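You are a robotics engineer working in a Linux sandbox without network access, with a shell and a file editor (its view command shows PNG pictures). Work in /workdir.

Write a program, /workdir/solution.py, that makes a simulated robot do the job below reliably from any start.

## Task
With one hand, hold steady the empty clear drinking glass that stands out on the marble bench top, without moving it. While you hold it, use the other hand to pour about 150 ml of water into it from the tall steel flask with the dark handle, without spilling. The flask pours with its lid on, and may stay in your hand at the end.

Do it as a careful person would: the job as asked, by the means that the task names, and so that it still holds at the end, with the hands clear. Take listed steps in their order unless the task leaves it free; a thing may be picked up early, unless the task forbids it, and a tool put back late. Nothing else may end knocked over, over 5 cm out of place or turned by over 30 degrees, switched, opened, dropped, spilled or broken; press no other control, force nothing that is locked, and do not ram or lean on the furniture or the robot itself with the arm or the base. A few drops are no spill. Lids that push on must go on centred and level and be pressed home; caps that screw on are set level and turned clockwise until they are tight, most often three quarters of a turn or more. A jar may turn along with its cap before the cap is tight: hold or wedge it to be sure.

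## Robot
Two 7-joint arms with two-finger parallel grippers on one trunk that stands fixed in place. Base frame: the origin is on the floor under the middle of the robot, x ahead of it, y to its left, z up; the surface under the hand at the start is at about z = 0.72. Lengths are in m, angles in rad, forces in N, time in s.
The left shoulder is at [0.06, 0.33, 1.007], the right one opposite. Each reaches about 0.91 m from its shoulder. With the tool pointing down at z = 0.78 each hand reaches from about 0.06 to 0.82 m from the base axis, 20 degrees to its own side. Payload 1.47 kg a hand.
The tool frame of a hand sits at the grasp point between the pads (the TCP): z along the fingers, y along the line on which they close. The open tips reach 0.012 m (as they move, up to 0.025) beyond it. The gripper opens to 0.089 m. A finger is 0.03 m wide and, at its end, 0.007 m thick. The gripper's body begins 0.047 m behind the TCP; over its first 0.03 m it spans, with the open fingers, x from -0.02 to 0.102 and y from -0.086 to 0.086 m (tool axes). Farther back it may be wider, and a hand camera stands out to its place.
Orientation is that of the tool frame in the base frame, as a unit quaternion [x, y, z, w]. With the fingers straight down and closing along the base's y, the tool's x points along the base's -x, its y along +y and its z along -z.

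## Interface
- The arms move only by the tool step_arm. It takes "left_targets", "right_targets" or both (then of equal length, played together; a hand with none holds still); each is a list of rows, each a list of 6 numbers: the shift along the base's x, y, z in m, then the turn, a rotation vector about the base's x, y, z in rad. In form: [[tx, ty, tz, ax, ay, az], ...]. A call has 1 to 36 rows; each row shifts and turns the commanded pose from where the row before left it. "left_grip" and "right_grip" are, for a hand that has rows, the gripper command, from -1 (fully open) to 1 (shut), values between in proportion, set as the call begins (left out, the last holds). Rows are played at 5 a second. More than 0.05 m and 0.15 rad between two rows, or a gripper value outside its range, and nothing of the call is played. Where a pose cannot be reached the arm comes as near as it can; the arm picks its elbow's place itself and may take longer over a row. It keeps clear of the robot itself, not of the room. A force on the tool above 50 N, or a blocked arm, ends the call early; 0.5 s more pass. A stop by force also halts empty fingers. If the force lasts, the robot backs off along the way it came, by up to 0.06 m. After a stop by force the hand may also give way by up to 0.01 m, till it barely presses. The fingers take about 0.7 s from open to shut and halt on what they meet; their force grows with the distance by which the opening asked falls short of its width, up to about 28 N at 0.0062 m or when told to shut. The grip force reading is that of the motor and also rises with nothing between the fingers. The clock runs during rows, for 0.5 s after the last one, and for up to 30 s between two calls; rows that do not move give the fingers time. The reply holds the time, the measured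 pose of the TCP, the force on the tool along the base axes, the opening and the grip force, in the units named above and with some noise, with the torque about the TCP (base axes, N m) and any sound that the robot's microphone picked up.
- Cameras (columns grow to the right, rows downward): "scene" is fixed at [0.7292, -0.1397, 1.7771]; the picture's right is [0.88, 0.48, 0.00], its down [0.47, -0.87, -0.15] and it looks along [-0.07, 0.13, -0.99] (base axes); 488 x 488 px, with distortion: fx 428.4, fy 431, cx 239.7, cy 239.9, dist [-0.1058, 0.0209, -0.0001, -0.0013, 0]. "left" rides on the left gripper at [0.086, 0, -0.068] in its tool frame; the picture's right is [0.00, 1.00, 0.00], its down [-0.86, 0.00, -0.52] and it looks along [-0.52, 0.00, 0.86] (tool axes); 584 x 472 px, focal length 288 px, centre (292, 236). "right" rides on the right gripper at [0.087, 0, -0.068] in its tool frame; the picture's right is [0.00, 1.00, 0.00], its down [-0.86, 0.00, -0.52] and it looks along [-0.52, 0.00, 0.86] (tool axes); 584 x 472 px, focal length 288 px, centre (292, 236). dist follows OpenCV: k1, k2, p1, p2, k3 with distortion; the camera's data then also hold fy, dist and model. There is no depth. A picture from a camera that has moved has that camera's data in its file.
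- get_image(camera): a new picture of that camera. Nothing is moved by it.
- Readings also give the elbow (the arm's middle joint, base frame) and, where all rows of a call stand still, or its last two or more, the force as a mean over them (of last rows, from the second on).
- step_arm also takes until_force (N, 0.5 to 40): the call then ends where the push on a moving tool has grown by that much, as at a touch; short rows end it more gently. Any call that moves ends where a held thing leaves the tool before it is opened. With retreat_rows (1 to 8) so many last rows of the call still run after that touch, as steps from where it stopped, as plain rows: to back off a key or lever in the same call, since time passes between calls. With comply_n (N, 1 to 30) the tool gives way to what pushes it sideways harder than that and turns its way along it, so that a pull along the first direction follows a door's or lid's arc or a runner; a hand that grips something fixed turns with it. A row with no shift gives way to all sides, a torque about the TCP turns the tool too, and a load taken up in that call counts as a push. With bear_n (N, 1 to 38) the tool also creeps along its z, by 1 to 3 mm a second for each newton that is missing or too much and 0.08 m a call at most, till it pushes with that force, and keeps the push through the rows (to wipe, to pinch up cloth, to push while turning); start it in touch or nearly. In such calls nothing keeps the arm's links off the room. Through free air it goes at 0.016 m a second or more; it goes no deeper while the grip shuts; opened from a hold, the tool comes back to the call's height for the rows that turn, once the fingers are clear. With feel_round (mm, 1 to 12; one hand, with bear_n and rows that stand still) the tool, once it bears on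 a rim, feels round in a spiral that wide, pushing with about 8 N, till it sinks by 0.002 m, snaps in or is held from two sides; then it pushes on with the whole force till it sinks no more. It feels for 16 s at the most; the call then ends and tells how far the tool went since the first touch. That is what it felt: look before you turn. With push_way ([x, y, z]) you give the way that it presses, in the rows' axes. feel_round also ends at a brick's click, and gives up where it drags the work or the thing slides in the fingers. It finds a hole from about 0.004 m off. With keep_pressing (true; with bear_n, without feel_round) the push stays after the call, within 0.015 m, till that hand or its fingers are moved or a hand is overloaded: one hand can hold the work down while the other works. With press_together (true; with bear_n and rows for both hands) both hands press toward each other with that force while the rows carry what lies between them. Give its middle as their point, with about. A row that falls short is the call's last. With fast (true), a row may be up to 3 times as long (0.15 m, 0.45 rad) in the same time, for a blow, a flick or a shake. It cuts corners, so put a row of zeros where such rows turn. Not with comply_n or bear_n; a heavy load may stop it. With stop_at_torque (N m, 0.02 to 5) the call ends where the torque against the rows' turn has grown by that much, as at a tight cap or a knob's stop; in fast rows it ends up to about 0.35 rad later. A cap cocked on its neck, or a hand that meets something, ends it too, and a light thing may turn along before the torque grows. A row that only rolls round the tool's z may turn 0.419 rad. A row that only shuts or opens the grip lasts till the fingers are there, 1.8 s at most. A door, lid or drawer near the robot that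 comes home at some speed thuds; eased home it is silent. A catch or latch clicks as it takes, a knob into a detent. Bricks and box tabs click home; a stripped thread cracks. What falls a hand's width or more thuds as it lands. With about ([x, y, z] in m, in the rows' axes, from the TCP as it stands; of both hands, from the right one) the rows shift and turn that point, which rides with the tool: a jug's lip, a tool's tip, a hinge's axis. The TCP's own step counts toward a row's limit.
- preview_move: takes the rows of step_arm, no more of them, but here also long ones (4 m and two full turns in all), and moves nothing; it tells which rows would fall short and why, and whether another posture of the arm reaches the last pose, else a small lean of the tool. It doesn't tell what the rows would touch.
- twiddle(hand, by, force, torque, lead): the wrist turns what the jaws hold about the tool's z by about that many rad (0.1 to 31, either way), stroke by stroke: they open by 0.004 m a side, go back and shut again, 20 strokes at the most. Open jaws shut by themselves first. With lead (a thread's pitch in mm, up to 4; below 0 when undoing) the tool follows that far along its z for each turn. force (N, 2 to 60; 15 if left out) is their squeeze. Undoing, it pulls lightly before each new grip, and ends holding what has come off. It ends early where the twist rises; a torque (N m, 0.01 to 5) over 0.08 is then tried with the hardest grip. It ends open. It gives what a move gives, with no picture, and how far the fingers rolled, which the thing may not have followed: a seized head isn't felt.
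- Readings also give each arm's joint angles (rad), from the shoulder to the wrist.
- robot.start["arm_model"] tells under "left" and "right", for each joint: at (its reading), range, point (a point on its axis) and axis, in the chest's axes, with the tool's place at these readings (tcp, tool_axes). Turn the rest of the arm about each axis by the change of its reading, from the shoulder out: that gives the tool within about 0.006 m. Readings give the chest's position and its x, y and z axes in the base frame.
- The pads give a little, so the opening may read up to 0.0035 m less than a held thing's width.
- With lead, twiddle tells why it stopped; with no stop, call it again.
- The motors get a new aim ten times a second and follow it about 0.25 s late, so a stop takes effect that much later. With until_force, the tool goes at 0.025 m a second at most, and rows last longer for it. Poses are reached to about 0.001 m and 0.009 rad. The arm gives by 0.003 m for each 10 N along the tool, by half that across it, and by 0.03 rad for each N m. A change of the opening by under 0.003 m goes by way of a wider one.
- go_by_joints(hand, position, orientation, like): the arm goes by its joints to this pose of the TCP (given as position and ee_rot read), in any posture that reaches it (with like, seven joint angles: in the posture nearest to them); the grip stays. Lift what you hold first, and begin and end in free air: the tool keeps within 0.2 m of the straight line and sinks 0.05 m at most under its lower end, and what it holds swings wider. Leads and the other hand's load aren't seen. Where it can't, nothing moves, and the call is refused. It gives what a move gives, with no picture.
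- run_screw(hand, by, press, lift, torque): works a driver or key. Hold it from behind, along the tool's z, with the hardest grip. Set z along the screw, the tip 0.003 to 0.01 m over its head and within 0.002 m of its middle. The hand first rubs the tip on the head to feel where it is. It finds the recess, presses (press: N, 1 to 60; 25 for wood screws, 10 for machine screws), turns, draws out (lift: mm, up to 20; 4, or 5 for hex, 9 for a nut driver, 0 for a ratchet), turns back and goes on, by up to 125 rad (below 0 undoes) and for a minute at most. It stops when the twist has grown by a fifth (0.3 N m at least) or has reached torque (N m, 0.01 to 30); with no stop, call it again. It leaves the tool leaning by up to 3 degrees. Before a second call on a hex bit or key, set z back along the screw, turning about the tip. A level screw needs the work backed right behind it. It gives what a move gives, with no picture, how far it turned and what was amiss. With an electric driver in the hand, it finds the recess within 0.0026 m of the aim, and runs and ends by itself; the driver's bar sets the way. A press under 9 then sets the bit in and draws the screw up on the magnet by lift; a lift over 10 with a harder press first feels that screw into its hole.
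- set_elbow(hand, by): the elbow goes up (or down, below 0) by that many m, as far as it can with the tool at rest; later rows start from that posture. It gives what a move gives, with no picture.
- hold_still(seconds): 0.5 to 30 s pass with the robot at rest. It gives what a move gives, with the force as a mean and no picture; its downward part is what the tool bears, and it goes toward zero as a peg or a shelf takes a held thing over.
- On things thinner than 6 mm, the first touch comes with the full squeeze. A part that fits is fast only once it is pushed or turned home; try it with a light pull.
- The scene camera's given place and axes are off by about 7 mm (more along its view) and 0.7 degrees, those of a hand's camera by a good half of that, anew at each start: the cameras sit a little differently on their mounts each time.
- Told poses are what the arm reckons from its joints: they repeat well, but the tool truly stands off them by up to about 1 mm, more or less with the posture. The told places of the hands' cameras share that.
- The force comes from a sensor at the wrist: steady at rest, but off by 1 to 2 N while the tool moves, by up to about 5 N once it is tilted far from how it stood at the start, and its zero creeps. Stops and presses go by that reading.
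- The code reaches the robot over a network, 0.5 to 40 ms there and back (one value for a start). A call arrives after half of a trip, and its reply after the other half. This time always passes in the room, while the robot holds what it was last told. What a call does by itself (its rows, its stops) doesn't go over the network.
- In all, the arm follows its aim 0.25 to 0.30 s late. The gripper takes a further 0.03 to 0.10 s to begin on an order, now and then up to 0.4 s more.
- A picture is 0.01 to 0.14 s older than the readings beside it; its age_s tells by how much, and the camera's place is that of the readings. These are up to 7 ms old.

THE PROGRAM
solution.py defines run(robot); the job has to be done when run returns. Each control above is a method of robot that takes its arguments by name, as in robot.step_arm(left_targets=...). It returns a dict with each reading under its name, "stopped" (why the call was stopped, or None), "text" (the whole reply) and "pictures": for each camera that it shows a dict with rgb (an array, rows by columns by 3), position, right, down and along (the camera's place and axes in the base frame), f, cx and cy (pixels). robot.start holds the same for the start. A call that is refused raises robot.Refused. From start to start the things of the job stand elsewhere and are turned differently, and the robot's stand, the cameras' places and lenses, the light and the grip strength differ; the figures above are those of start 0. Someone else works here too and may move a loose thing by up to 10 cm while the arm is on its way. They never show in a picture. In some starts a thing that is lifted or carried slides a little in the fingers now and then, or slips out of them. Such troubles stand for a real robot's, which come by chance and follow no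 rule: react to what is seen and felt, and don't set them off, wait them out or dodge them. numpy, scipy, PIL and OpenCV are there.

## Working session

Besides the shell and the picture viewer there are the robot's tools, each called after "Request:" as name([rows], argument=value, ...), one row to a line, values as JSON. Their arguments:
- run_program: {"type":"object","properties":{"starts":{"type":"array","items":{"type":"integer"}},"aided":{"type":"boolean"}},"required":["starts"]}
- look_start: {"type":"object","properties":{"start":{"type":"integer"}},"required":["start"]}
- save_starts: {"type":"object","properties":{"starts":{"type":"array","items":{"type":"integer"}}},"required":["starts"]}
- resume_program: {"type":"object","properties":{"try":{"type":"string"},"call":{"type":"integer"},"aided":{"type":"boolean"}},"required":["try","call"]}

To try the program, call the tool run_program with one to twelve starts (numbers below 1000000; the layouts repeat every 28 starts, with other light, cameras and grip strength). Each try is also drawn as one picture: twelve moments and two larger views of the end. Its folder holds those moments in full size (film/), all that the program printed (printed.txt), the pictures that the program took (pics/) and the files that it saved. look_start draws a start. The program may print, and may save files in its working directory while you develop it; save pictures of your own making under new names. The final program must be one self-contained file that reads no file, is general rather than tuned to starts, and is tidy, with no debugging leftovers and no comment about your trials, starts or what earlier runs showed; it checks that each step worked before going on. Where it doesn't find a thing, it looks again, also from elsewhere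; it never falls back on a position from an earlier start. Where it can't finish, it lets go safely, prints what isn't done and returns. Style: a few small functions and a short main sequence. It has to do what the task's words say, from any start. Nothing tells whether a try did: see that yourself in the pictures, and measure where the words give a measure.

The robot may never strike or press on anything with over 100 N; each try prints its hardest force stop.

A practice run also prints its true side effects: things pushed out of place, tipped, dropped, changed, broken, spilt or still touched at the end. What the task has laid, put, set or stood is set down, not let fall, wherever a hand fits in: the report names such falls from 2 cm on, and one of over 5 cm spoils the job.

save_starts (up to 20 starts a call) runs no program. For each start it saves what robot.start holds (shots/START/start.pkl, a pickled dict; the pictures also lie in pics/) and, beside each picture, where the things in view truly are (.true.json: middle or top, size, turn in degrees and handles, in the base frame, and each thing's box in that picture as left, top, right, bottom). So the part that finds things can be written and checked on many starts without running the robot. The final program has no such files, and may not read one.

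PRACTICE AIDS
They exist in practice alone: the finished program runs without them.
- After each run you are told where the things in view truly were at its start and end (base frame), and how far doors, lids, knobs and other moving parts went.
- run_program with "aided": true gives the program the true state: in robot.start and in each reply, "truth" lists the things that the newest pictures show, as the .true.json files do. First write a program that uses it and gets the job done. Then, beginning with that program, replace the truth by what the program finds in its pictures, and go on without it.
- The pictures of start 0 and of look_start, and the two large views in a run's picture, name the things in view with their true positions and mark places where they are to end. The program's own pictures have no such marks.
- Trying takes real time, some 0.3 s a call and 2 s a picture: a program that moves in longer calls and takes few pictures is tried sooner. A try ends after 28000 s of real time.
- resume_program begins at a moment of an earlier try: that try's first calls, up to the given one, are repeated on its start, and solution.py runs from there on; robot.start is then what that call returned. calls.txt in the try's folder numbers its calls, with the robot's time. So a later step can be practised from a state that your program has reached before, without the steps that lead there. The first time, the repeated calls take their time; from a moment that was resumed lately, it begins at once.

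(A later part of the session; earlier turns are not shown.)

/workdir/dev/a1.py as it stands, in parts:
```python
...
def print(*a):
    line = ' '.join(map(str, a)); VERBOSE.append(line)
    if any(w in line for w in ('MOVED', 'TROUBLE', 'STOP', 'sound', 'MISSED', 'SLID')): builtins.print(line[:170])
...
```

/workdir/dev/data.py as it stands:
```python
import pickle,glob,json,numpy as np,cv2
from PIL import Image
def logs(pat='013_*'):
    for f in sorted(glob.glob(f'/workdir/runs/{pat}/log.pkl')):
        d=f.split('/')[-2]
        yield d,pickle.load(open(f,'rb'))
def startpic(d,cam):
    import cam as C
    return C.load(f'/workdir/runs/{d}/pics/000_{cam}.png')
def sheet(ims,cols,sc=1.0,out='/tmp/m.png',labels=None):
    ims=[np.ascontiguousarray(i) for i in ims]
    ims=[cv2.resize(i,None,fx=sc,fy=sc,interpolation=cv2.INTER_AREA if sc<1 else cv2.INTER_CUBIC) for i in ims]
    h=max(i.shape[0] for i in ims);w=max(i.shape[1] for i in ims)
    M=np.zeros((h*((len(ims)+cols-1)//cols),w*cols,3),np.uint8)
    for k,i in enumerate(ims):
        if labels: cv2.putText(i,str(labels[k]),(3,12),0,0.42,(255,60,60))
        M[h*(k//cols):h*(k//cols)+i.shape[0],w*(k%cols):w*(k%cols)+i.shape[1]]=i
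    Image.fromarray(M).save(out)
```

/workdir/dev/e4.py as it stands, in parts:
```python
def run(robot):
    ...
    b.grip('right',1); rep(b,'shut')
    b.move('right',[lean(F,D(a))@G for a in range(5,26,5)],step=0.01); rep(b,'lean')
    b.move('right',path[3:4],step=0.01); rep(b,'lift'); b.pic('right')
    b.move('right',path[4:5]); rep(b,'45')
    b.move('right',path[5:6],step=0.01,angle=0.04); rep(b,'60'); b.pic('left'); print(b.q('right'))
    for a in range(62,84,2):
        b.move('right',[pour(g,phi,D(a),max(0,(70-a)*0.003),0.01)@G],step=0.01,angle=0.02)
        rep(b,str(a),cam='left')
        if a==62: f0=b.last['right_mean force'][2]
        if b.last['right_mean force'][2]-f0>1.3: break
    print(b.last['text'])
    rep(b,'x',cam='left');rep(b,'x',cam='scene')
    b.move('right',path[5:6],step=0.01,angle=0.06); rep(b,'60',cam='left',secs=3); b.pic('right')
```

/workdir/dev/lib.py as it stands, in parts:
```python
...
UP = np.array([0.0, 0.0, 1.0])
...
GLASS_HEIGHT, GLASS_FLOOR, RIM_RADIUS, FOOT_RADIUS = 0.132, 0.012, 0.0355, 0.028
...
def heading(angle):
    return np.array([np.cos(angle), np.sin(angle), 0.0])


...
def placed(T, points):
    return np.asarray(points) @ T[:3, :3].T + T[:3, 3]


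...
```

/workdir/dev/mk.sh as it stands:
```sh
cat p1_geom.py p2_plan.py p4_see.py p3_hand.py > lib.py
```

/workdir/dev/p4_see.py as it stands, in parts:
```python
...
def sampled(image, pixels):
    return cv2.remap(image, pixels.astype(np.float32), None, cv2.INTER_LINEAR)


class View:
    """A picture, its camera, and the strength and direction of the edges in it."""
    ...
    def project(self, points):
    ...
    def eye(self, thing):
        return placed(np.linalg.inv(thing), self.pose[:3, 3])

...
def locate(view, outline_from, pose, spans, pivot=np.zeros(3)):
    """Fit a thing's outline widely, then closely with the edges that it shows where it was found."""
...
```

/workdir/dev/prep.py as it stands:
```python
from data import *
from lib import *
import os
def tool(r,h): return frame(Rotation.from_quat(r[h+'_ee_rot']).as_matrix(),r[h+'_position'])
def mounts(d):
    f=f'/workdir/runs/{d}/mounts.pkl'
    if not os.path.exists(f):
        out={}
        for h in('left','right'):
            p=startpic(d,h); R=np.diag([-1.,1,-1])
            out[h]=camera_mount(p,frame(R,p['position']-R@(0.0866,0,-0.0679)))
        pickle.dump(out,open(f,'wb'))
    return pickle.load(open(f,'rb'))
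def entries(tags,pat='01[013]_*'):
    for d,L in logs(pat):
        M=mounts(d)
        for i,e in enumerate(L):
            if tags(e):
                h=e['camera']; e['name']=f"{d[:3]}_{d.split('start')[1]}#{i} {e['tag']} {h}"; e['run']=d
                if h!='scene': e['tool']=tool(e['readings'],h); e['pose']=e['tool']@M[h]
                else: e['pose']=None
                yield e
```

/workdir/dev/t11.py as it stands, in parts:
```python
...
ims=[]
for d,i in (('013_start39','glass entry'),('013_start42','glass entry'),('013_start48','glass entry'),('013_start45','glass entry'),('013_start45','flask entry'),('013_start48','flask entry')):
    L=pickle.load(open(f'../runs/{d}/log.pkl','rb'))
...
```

View /tmp/m.png

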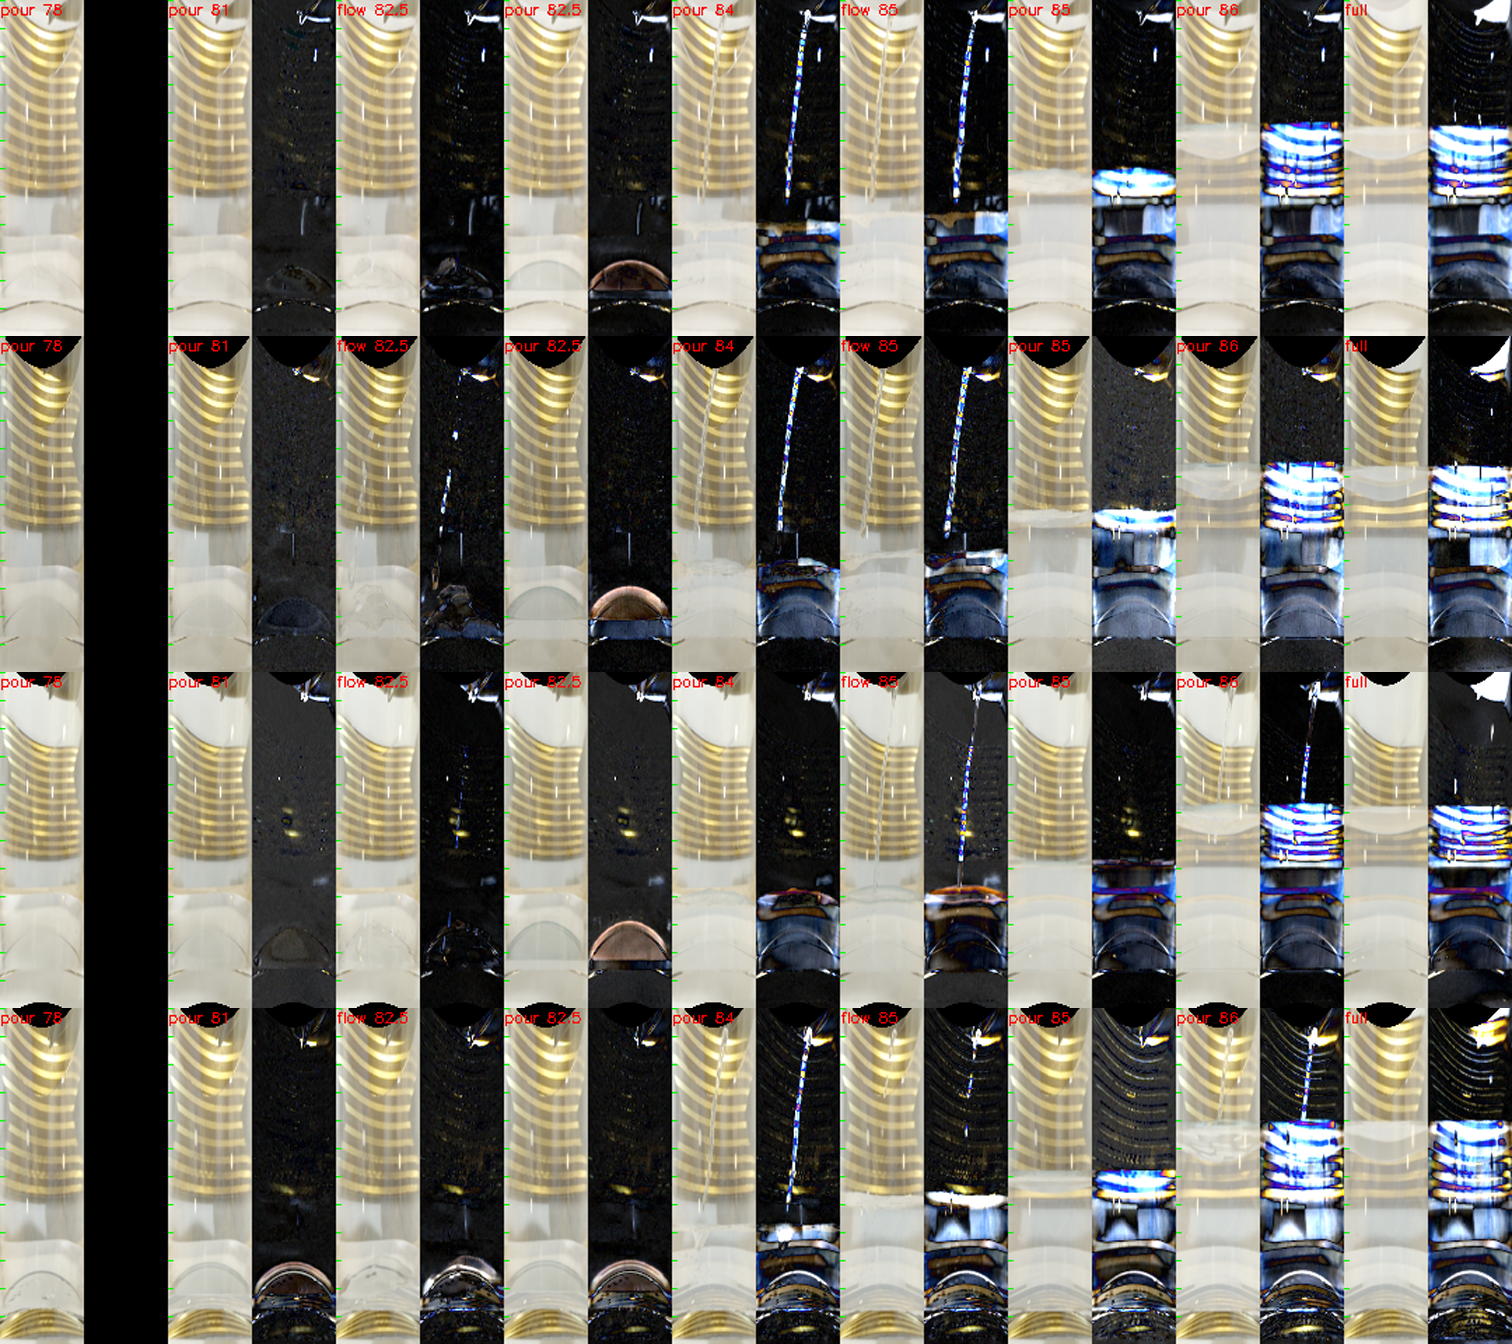

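```bash
cd /workdir/dev; cat >> p4_see.py <<'E'


class Gauge:
    """Reads the water in the glass as the height up to which it looks unlike the empty glass."""

    HEIGHTS = np.arange(GLASS_FLOOR, 0.105, 0.0005)
    WALL = 0.002

    def __init__(self, view, glass):
        self.eye, self.empty = view.eye(glass), view.shade
        facing = np.arctan2(self.eye[1], self.eye[0])
        self.radii = FOOT_RADIUS - self.WALL + (RIM_RADIUS - FOOT_RADIUS) * self.HEIGHTS / GLASS_HEIGHT
        # The upper border of the water is its far edge below the eye and its near edge above it.
        edges = np.array([[np.sign(z - self.eye[2] + 1e-9) * radius * heading(facing + angle) + z * UP
                           for angle in np.linspace(-0.7, 0.7, 50)] for radius, z in zip(self.radii, self.HEIGHTS)])
        self.pixels = view.project(placed(glass, edges))

    def millilitres(self, view):
        shade = view.shade - np.median(view.shade - self.empty, axis=(0, 1))
        darkest, brightest = (spread(self.empty, np.ones((3, 3))) for spread in (cv2.erode, cv2.dilate))
        unlike = np.maximum(darkest - shade, shade - brightest).clip(0).mean(2).astype(np.float32)
        self.profile = np.median(sampled(unlike, self.pixels), axis=1)
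        changed = self.profile > 0.012
        level = np.argmax(np.r_[0, np.cumsum(np.where(changed, 1, -0.1))])
        self.level = GLASS_FLOOR + level * 0.0005
        return 1e6 * np.pi * 0.0005 * (self.radii[:level] ** 2).sum()
E
sh mk.sh; cat > f10.py <<'E'
from prep import *
import sys
np.set_printoptions(precision=0, suppress=True, linewidth=200)
rows=[]
for d,_ in logs('01[013]_*'):
    E=list(entries(lambda e:e['camera']=='left' and e['tag'] in('pour','flow','full'),d))
    if not E or d=='013_start39': continue
    v0=View(E[0]['picture'],E[0]['pose']); G,m=locate(v0,glass_outline,E[0]['glass'],[0.005,0.005,0.003,0,0,0])
    g=Gauge(v0,G); V=[];F=[];P=[]
    f0=E[0]['readings']['right_mean force'][2]
    for e in E[1:]:
        V.append(g.millilitres(View(e['picture'],E[0]['pose']))); P.append(g.profile)
        if e['tag']=='pour': F.append((e['readings']['right_mean force'][2]-f0)*102)
    print(d[:3],d[9:].ljust(2),f'z{(G[2,3]-0.724)*1000:+.1f} m{m:.2f}',np.array(V),'W',np.array(F))
    rows.append(np.repeat(np.clip(np.array(P).T[::-1]/0.05*255,0,255),6,1).astype(np.uint8))
print([e.get('tilt') for e in E[1:]])
sheet([cv2.cvtColor(np.pad(r,((0,2),(0,8)),constant_values=90),cv2.COLOR_GRAY2RGB) for r in rows],10,2)
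E
python3 f10.py
```

```text
010 1  z-0.3 m0.96 [153. 153. 155. 155. 155. 155. 155. 156. 155. 156. 155. 153. 160. 155. 179. 244.] W [-14. -28. -45. -18. -20. -35.  16.  64. 129.]
010 2  z-0.4 m0.97 [ 71. 106.  84.  84.  83.  80.  80. 143.  79. 143.  84. 143. 143. 143. 143. 179.] W [  1.   4.  -1.  -9. -24.   2.  16.  89. 115.]
011 12 z+0.3 m1.01 [  0. 105. 106. 106. 106. 106. 106. 128. 163. 159.] W [ -5.   0. -20.  21.  20. 111. 152.]
011 21 z+0.4 m1.01 [ 49.  49.  49.  49.  49.  64. 115. 115. 146. 163.] W [ -5.  -4.   1.   0.  59. 114. 163.]
011 27 z+1.7 m1.15 [ 55.  49.  50. 110. 110. 112. 112. 130. 181. 181.] W [ -5. -27. -23.  42.  81. 143. 188.]
011 4  z+0.1 m0.99 [  0.   0.  18.  22.  25.  73.  87. 125. 178. 252.] W [ -1. -15.  -9.   5.  27.  98. 149.]
011 5  z+0.9 m0.98 [  0.  70.  71.  70.  73.  70.  80.  96. 152. 252.] W [  8.  12.  11.   2.  44.  79. 136.]
011 6  z+0.8 m0.98 [ 45.  48.  48.  49.  49.  70.  76. 106. 159. 153.] W [ 15.  30.  24.  52.  90. 120. 161.]
011 8  z+0.0 m0.95 [ 45.  50.  49.  50.  83.  85. 106. 116. 165. 162.] W [-11. -11.   0.   1.  47.  88. 157.]
011 9  z-0.5 m0.98 [ 51.  53.  69.  73.  74.  80.  87. 115. 171. 166.] W [-26.  -2. -12. -22.  21. 103. 151.]
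013 31 z-0.4 m1.04 [ 43.  49. 116. 128. 116. 117. 127. 123. 153. 172.] W [ -3.   1.   0.   4.  34. 113. 170.]
013 35 z+0.5 m0.99 [  0.  48.  48.  48.  48.  85.  85. 112. 156. 155.] W [-45.  -4.   4. -20.  29.  95. 153.]
013 41 z-0.0 m0.99 [ 45.  45.  45.  76.  45.  70.  83. 121. 169. 166.] W [  5. -10.   2.   4.  51. 111. 168.]
013 42 z+1.2 m0.99 [  0.  84. 105.  89.  89. 105. 105. 113. 158. 155.] W [  3.   3.   1. -15.  41. 108. 146.]
013 43 z+1.0 m1.06 [ 68.  63.  64.  65.  64.  70. 135. 101. 160. 174.] W [-12.  -9. -15.   1.  41.  95. 144.]
013 45 z+1.4 m1.06 [ 73.  79.  85.  87.  87. 106. 106. 116. 165. 162.] W [ 19.   6.  -3.   8.  57. 121. 171.]
013 46 z+0.7 m0.95 [ 50.  50.  73.  79.  79.  79.  80.  95. 155. 152.] W [-21. -27. -27.   2.  36.  71. 124.]
013 47 z-0.4 m1.04 [  0.   0.  55.  59.  48. 119. 132. 121. 160. 171.] W [-12. -14.  -3. -14.  40. 108. 138.]
013 48 z+0.4 m1.10 [ 59.  75.  89.  88.  91. 106. 106. 113. 169. 166.] W [  7.  12.   7.  20.  54. 113. 164.]
[70, 78, 81, 82.5, 82.5, 84, 85, 85, 86, None]
```

View /tmp/m.png

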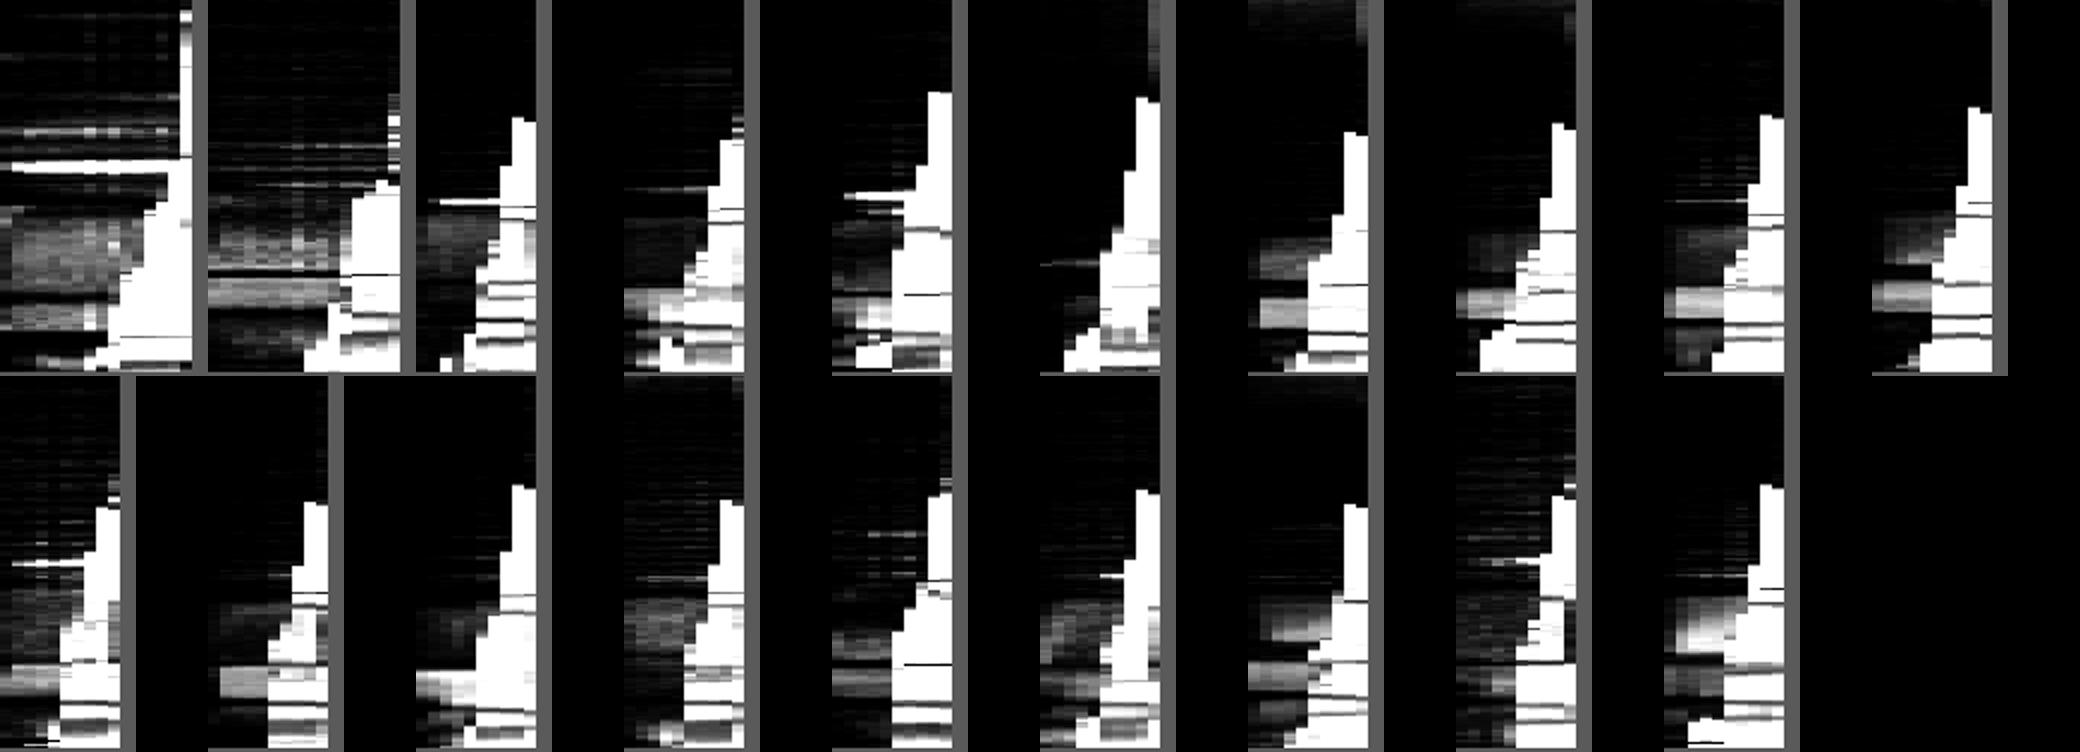

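```bash
cd /workdir/dev; ls -la; cat mk.sh; cat p1_geom.py
```

```text
total 11856
drwxr-xr-x 2 agent agent    4096 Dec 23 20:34 .
drwxr-xr-x 7 agent agent    4096 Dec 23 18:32 ..
-rw-r--r-- 1 agent agent    9902 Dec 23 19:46 a1.py
-rw-r--r-- 1 agent agent    8859 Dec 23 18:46 b0.py
-rw-r--r-- 1 agent agent    3557 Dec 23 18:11 base.py
-rw-r--r-- 1 agent agent    2806 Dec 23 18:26 bot0.py
-rw-r--r-- 1 agent agent     737 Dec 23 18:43 c1.py
-rw-r--r-- 1 agent agent    2083 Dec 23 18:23 cam.py
-rw-r--r-- 1 agent agent     884 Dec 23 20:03 data.py
-rw-r--r-- 1 agent agent    1023 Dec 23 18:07 e1.py
-rw-r--r-- 1 agent agent    1092 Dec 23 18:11 e2.py
-rw-r--r-- 1 agent agent     949 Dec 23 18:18 e3.py
-rw-r--r-- 1 agent agent    1734 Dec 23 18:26 e4.py
-rw-r--r-- 1 agent agent     470 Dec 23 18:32 e5.py
-rw-r--r-- 1 agent agent     575 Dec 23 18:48 e6.py
-rw-r--r-- 1 agent agent    2284 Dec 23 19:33 e7.py
-rw-r--r-- 1 agent agent     546 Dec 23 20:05 f1.py
-rw-r--r-- 1 agent agent     983 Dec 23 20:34 f10.py
-rw-r--r-- 1 agent agent    1305 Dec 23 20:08 f2.py
-rw-r--r-- 1 agent agent    1074 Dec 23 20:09 f3.py
-rw-r--r-- 1 agent agent    1942 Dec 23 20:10 f4.py
-rw-r--r-- 1 agent agent    1600 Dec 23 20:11 f5.py
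-rw-r--r-- 1 agent agent    1584 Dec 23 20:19 f6.py
-rw-r--r-- 1 agent agent    1227 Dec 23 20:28 f7.py
-rw-r--r-- 1 agent agent     572 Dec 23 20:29 f8.py
-rw-r--r-- 1 agent agent    1066 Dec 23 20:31 f9.py
-rw-r--r-- 1 agent agent     370 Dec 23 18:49 g1.py
-rw-r--r-- 1 agent agent     724 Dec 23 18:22 k1.py
-rw-r--r-- 1 agent agent    6053 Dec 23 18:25 kin.py
-rw-r--r-- 1 agent agent   37277 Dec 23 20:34 lib.py
-rw-r--r-- 1 agent agent     847 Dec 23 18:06 list.py
-rw-r--r-- 1 agent agent 1313694 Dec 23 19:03 m.png
-rw-r--r-- 1 agent agent      56 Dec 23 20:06 mk.sh
-rw-r--r-- 1 agent agent     512 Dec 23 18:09 mont.py
-rw-r--r-- 1 agent agent    5175 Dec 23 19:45 o0.txt
-rw-r--r-- 1 agent agent    4714 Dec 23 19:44 o1.txt
-rw-r--r-- 1 agent agent   13579 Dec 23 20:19 p1_geom.py
-rw-r--r-- 1 agent agent    9164 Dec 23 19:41 p2_plan.py
-rw-r--r-- 1 agent agent    3992 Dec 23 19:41 p3_hand.py
-rw-r--r-- 1 agent agent   10542 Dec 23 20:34 p4_see.py
-rw-r--r-- 1 agent agent     870 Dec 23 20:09 prep.py
-rw-r--r-- 1 agent agent     574 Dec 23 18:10 r1.py
-rw-r--r-- 1 agent agent     280 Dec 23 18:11 r2.py
-rw-r--r-- 1 agent agent     402 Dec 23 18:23 r3.py
-rw-r--r-- 1 agent agent    1761 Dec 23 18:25 s1.py
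-rw-r--r-- 1 agent agent     430 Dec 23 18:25 s2.py
-rw-r--r-- 1 agent agent     493 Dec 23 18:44 s3.py
-rw-r--r-- 1 agent agent    1810 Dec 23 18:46 s4.py
-rw-r--r-- 1 agent agent     919 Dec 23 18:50 s5.py
-rw-r--r-- 1 agent agent 5229121 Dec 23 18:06 sheet0.png
-rw-r--r-- 1 agent agent 5250393 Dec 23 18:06 sheet1.png
-rw-r--r-- 1 agent agent     806 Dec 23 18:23 t1.py
-rw-r--r-- 1 agent agent     400 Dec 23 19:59 t10.py
-rw-r--r-- 1 agent agent    1567 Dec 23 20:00 t11.py
-rw-r--r-- 1 agent agent    2092 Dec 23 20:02 t12.py
-rw-r--r-- 1 agent agent     518 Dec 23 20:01 t13.py
-rw-r--r-- 1 agent agent    1733 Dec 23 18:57 t2.py
-rw-r--r-- 1 agent agent    1253 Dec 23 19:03 t3.py
-rw-r--r-- 1 agent agent    1471 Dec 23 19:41 t4.py
-rw-r--r-- 1 agent agent     723 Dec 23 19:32 t5.py
-rw-r--r-- 1 agent agent    1233 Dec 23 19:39 t6.py
-rw-r--r-- 1 agent agent     582 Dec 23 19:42 t7.py
-rw-r--r-- 1 agent agent     712 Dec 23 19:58 t8.py
-rw-r--r-- 1 agent agent     714 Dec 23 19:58 t9.py
cat p1_geom.py p2_plan.py p4_see.py p3_hand.py > lib.py
"""Hold the drinking glass with the left hand and pour 150 ml into it from the flask with the right.

The flask is held by the outer bar of its handle, one finger through the loop, so that a roll of the
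wrist pours. Where the handle can't be taken that way, the flask is first turned and set down again.
The amount is read from the water level in the left hand's camera.
"""
from collections import namedtuple
from itertools import repeat

import cv2
import numpy as np
from scipy import ndimage
from scipy.spatial.transform import Rotation

DEG = np.pi / 180
UP = np.array([0.0, 0.0, 1.0])
BENCH_Z, TRAY_Z = 0.72, 0.724

# The flask in its own frame: origin under its axis, x toward the handle.
BODY_RADIUS, LID_RADIUS, LID_TOP = 0.056, 0.058, 0.3115
BAR_X, BAR_THICKNESS = 0.1005, 0.010
SPOUT = np.array([-0.074, 0.0, 0.29])
FLASK_BALLS = np.array([[0, 0, z, 0.062] for z in np.linspace(0.04, 0.28, 6)]
                       + [[0.088, 0, z, 0.026] for z in (0.16, 0.21, 0.265)] + [[-0.06, 0, 0.28, 0.02]])

# The glass in its own frame: origin under its axis.
GLASS_HEIGHT, GLASS_FLOOR, RIM_RADIUS, FOOT_RADIUS = 0.132, 0.012, 0.0355, 0.028
GLASS_BALLS = np.array([[0, 0, z, 0.042] for z in (0.03, 0.07, 0.11)])

# Boxes (low corner, high corner) that the arms keep out of, wide enough for any stand of the robot.
ROOM = np.array([
    [[0.18, -2.0, 0.0], [2.0, 0.5, BENCH_Z + 0.005]],  # bench
    [[1.01, -2.0, 0.0], [2.0, 2.0, 3.0]],  # wall
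    [[0.44, 0.365, 0.0], [2.0, 2.0, 1.04]],  # dressing table
    [[0.55, 0.5, 0.0], [2.0, 2.0, 3.0]],  # things on it
    [[0.70, -2.0, 0.0], [2.0, -0.51, 0.97]],  # television stand
    [[0.60, -2.0, 0.0], [2.0, -0.60, 0.97]],
    [[0.75, -2.0, 0.0], [2.0, -0.70, 3.0]],  # television
    [[0.40, -2.0, 0.0], [2.0, -0.75, 0.85]],  # cup
    [[-1.0, -0.04, 0.0], [-0.07, 0.04, 3.0]],  # the robot's mast
    [[-1.0, -0.6, 0.0], [0.2, 0.6, 0.75]],  # the robot's plate
])


class Trouble(Exception):
    """A step did not work."""


# ---------------------------------------------------------------- geometry

def unit(v):
    return np.asarray(v, float) / np.linalg.norm(v, axis=-1, keepdims=True)


def heading(angle):
    return np.array([np.cos(angle), np.sin(angle), 0.0])


def turn(vector):
    return Rotation.from_rotvec(vector).as_matrix()


def rotvec(R):
    return Rotation.from_matrix(R).as_rotvec()


def frame(R, p):
    T = np.eye(4)
    T[:3, :3], T[:3, 3] = R, p
    return T


def standing(x, y, yaw=0.0, z=BENCH_Z):
    return frame(turn(UP * yaw), [x, y, z])


def yaw_of(T):
    return np.arctan2(-T[0, 1], T[1, 1])


def tilt_of(flask):
    return np.arctan2(flask[2, 0], flask[2, 2])


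def wrapped(angle):
    return (angle + np.pi) % (2 * np.pi) - np.pi


def placed(T, points):
    return np.asarray(points) @ T[:3, :3].T + T[:3, 3]


def placed_balls(T, balls):
    return np.column_stack([placed(T, balls[:, :3]), balls[:, 3]])


def shifted(T, shift):
    return frame(T[:3, :3], T[:3, 3] + shift)


def backed(T, distance):
    return shifted(T, -distance * T[:3, 2])


def tipped(flask, angle, about):
    """The flask tipped toward its spout round one of its own points."""
    R = turn([0, -angle, 0])
    return flask @ frame(R, about - R @ about)


def tool_axes(yaw, pitch, camera_up=True):
    z = heading(yaw) * np.cos(pitch) - UP * np.sin(pitch)
    x = (heading(yaw) * np.sin(pitch) + UP * np.cos(pitch)) * (1 if camera_up else -1)
    return np.column_stack([x, np.cross(z, x), z])


def difference(A, B):
    """Shift and rotation vector that take pose A to pose B."""
    return B[:3, 3] - A[:3, 3], rotvec(B[:3, :3] @ A[:3, :3].T)


def near(A, B, distance, angle):
    shift, twist = difference(A, B)
    return np.linalg.norm(shift) < distance and np.linalg.norm(twist) < angle


def densify(poses, step=0.04, angle=0.15):
    dense = [poses[0]]
    for A, B in zip(poses, poses[1:]):
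        shift, twist = difference(A, B)
        n = int(max(np.linalg.norm(shift) / step, np.linalg.norm(twist) / angle)) + 1
        dense += [frame(turn(twist * k / n) @ A[:3, :3], A[:3, 3] + shift * k / n) for k in range(1, n + 1)]
    return dense


def ball_gap(balls, others):
    """Least clearance between each set of balls (..., n, 4) and the other balls (m, 4)."""
    if not len(others):
        return np.full(balls.shape[:-2], np.inf)
    apart = np.linalg.norm(balls[..., None, :3] - others[:, :3], axis=-1)
    return (apart - others[:, 3] - balls[..., None, 3]).min((-2, -1))


def box_gap(balls, boxes):
    centres = balls[..., None, :3]
    outside = np.maximum(boxes[:, 0] - centres, centres - boxes[:, 1]).clip(0)
    return (np.linalg.norm(outside, axis=-1) - balls[..., None, 3]).min((-2, -1))


# ---------------------------------------------------------------- arm model

# Ways along a chain of poses: first and last postures, and the ease (0 to 1) of each, which is the
# least of its margins from joint stops, singularities and obstacles.
Ways = namedtuple("Ways", "first last ease")
GOOD_EASE = 0.7


class Arm:
    """Kinematics and clearance of one arm, for many postures (rows of Q) at once."""

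    LINKS = 12  # the first balls cover the arm, the rest the gripper
    TOOL_BALLS = np.array([
        [0, 0, -0.247, 0.052], [0, 0, -0.2, 0.045], [0, 0, -0.155, 0.047], [-0.01, 0, -0.105, 0.05],
        [0, 0.03, -0.07, 0.03], [0, -0.03, -0.07, 0.03], [0.09, 0, -0.081, 0.022],
        [0, 0.068, -0.062, 0.02], [0, -0.068, -0.062, 0.02], [0, 0.05, -0.005, 0.02], [0, -0.05, -0.005, 0.02]])

    def __init__(self, start, hand):
        model = start["arm_model"][hand]
        chest = frame(np.array(start["chest axes"]).T, start["chest position"])
        self.name = hand
        self.zero, self.posture = np.array(model["at"]), np.array(start[f"{hand}_joint angles"])
        self.chance = np.random.default_rng(0)
        self.missed = []  # postures that the arm would not take
        self.low, self.high = np.array(model["range"]).T
        self.points = placed(chest, model["point"])
        self.axes = unit(model["axis"]) @ chest[:3, :3].T
        self.skews = np.array([np.cross(np.eye(3), axis) for axis in self.axes])
        self.tcp = placed(chest, model["tcp"])
        self.tool = turn(rotvec(chest[:3, :3] @ np.array(model["tool_axes"]).T))
        self.column = np.array([[*(self.points[0] - drop * UP), 0.075] for drop in (0, 0.1, 0.2)])

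    def forward(self, Q):
        """Place and axes of the tool, and a point and the direction of each joint's axis."""
        R, t = np.tile(np.eye(3), (len(Q), 1, 1)), np.zeros((len(Q), 3))
        points, axes = np.empty((len(Q), 7, 3)), np.empty((len(Q), 7, 3))
        for i, K in enumerate(self.skews):
            points[:, i], axes[:, i] = R @ self.points[i] + t, R @ self.axes[i]
            angle = (Q[:, i] - self.zero[i])[:, None, None]
            R = R @ (np.eye(3) + np.sin(angle) * K + (1 - np.cos(angle)) * (K @ K))
            t = points[:, i] - R @ self.points[i]
        return R @ self.tcp + t, R @ self.tool, points, axes

    def solve(self, Q, T, rounds):
        """Least-motion steps toward pose T: postures, which of them got there, their distance from a singularity."""
        for k in range(rounds + 1):
            p, R, points, axes = self.forward(Q)
            twist = 0.5 * np.cross(R.transpose(0, 2, 1), T[:3, :3].T).sum(1)
            miss = np.hstack([T[:3, 3] - p, 0.3 * twist])
            J = np.concatenate([np.cross(axes, p[:, None] - points), 0.3 * axes], 2)
            JJ = J.transpose(0, 2, 1) @ J
            if k < rounds:
                dq = (J @ np.linalg.solve(JJ + 3e-4 * np.eye(6), miss[..., None]))[..., 0]
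                Q = np.clip(Q + dq / np.maximum(1, np.abs(dq).max(1, keepdims=True) / 0.4), self.low, self.high)
        reached = (np.linalg.norm(miss, axis=1) < 0.002) & (np.einsum("nij,ij->n", R, T[:3, :3]) > 2.9)
        return Q, reached, np.sqrt(np.abs(np.linalg.eigvalsh(JJ)[:, 0]))

    def ways_at(self, T):
        """Ways that begin at pose T, in distinct postures."""
        seeds = self.chance.uniform(np.maximum(self.low, -2.8), np.minimum(self.high, 2.8), (300, 7))
        Q, reached, _ = self.solve(np.vstack([self.posture, seeds]), T, 30)
        for missed in self.missed:
            reached &= np.abs(Q - missed).max(1) > 0.4
        Q = Q[reached]
        Q = Q[np.unique(np.round(Q / 0.25), axis=0, return_index=True)[1]]
        return Ways(Q, Q, np.ones(len(Q)))

    def way_on(self):
        """The way that begins in the arm's present posture."""
        return Ways(self.posture[None], self.posture[None], np.ones(1))

    def balls(self, Q):
        p, R, points, axes = self.forward(Q)
        shoulder, upper, elbow, wrist = (points[:, i] for i in (1, 2, 3, 4))
        length = ((elbow - wrist) * axes[:, 4]).sum(1, keepdims=True)
        forearm, bulge, neck = length * axes[:, 4], np.sign(length) * axes[:, 3], np.sign(length) * axes[:, 5]
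        links = [((shoulder + upper) / 2, 0.06), (upper, 0.06), (elbow - 0.045 * bulge, 0.06), (elbow + 0.05 * bulge, 0.06),
                 (wrist + 0.9 * forearm + 0.04 * bulge, 0.055), (wrist + 0.7 * forearm + 0.015 * bulge, 0.055),
                 (wrist + 0.52 * forearm, 0.05), (wrist + 0.28 * forearm + 0.06 * neck, 0.045),
                 (wrist + 0.055 * neck, 0.05), (wrist - 0.035 * neck, 0.05)]
        centres = np.concatenate([np.stack([centre for centre, _ in links], 1),
                                  p[:, None] + self.TOOL_BALLS[:, :3] @ R.transpose(0, 2, 1)], 1)
        radii = np.r_[[radius for _, radius in links], self.TOOL_BALLS[:, 3]]
        return np.concatenate([centres, np.broadcast_to(radii[:, None], (len(Q), len(radii), 1))], 2)

    def gap(self, Q, things, handled=()):
        """Clearance from the room, the arm's own body and things; only the gripper may come near what is handled."""
        balls = self.balls(Q)
        hand, upper = balls[:, self.LINKS:, None], balls[:, None, :5]
        folded = (np.linalg.norm(hand[..., :3] - upper[..., :3], axis=3) - hand[..., 3] - upper[..., 3]).min((1, 2))
        return np.minimum.reduce([box_gap(balls, ROOM), ball_gap(balls[:, 6:], self.column), folded,
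                                  ball_gap(balls, things), ball_gap(balls[:, :self.LINKS], handled)])

    def follow(self, ways, poses, things, handled, ease=1.0):
        """Those of the ways that can go on along the poses; `handled` has the balls of the handled thing at each."""
        first, Q, ease = ways.first, ways.last, np.minimum(ways.ease, ease)
        for T, balls in zip(poses, handled):
            if not len(Q):
                break
            Q, reached, agility = self.solve(Q, T, 3)
            stops = np.minimum(Q - self.low, self.high - Q).min(1)
            ease = np.minimum.reduce([ease, stops / 0.4, agility / 0.06, self.gap(Q, things, balls) / 0.03])
            keep = reached & (ease > 0)
            first, Q, ease = first[keep], Q[keep], ease[keep]
        return Ways(first, Q, ease)

    def handiest(self, Q, ease):
        """Index of a posture that is easy and not far from the present one."""
        return np.argmax(np.minimum(ease, GOOD_EASE) - 0.04 * np.linalg.norm(Q - self.posture, axis=1))

    def route(self, goal, things):
        """Closely spaced postures on a clear way to the goal, or None; two random trees grow till they meet."""
        ends = np.array([self.posture, goal])
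        need, floor = min(0.04, *self.gap(ends, things)) - 0.004, self.forward(ends)[0][:, 2].min() - 0.1

        def line(a, b):
            return np.linspace(a, b, int(np.abs(b - a).max() / 0.05) + 2)

        def clear_part(a, b):
            Q = line(a, b)
            return Q[np.logical_and.accumulate((self.gap(Q, things) > need) & (self.forward(Q)[0][:, 2] > floor))]

        def grow(tree, toward):
            branch = min(tree, key=lambda branch: np.linalg.norm(branch[-1] - toward))
            tree.append(branch + [clear_part(branch[-1], toward)[-1]])
            return tree[-1]

        trees, sample = [[[self.posture]], [[goal]]], goal
        for k in range(600):
            grown = grow(trees[k % 2], sample)
            met = grow(trees[1 - k % 2], grown[-1])
            if np.allclose(grown[-1], met[-1]):
                corners = (grown + met[::-1])[::-1 if k % 2 else 1]
                break
            sample = self.chance.normal(self.posture + self.chance.random() * (goal - self.posture), 0.3 + 0.003 * k)
            sample = sample.clip(self.low + 0.2, self.high - 0.2)
        else:
            return None
        Q = np.vstack([line(a, b) for a, b in zip(corners, corners[1:])])
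        for _ in range(2):
            lines = []
            while len(Q) > 1:
                end = next((k for k in range(len(Q) - 1, 1, -3) if np.allclose(clear_part(Q[0], Q[k])[-1], Q[k])), 1)
                lines, Q = lines + [line(Q[0], Q[end])], Q[end:]
            Q = np.vstack(lines)[::-1]
        return Q

    def plain_stretch(self, route):
        """How far the route runs straight in the joints with the tool close to a straight line."""
        places = self.forward(route)[0]
        for end in range(2, len(route)):
            parts = np.linspace(0, 1, end + 1)[:, None]
            if (np.abs(route[0] + parts * (route[end] - route[0]) - route[:end + 1]).max() > 0.06
                    or np.linalg.norm(places[0] + parts * (places[end] - places[0]) - places[:end + 1], axis=1).max() > 0.1
                    or places[:end, 2].min() < min(places[0, 2], places[end, 2]) - 0.02):
                return end - 1
        return len(route) - 1
```

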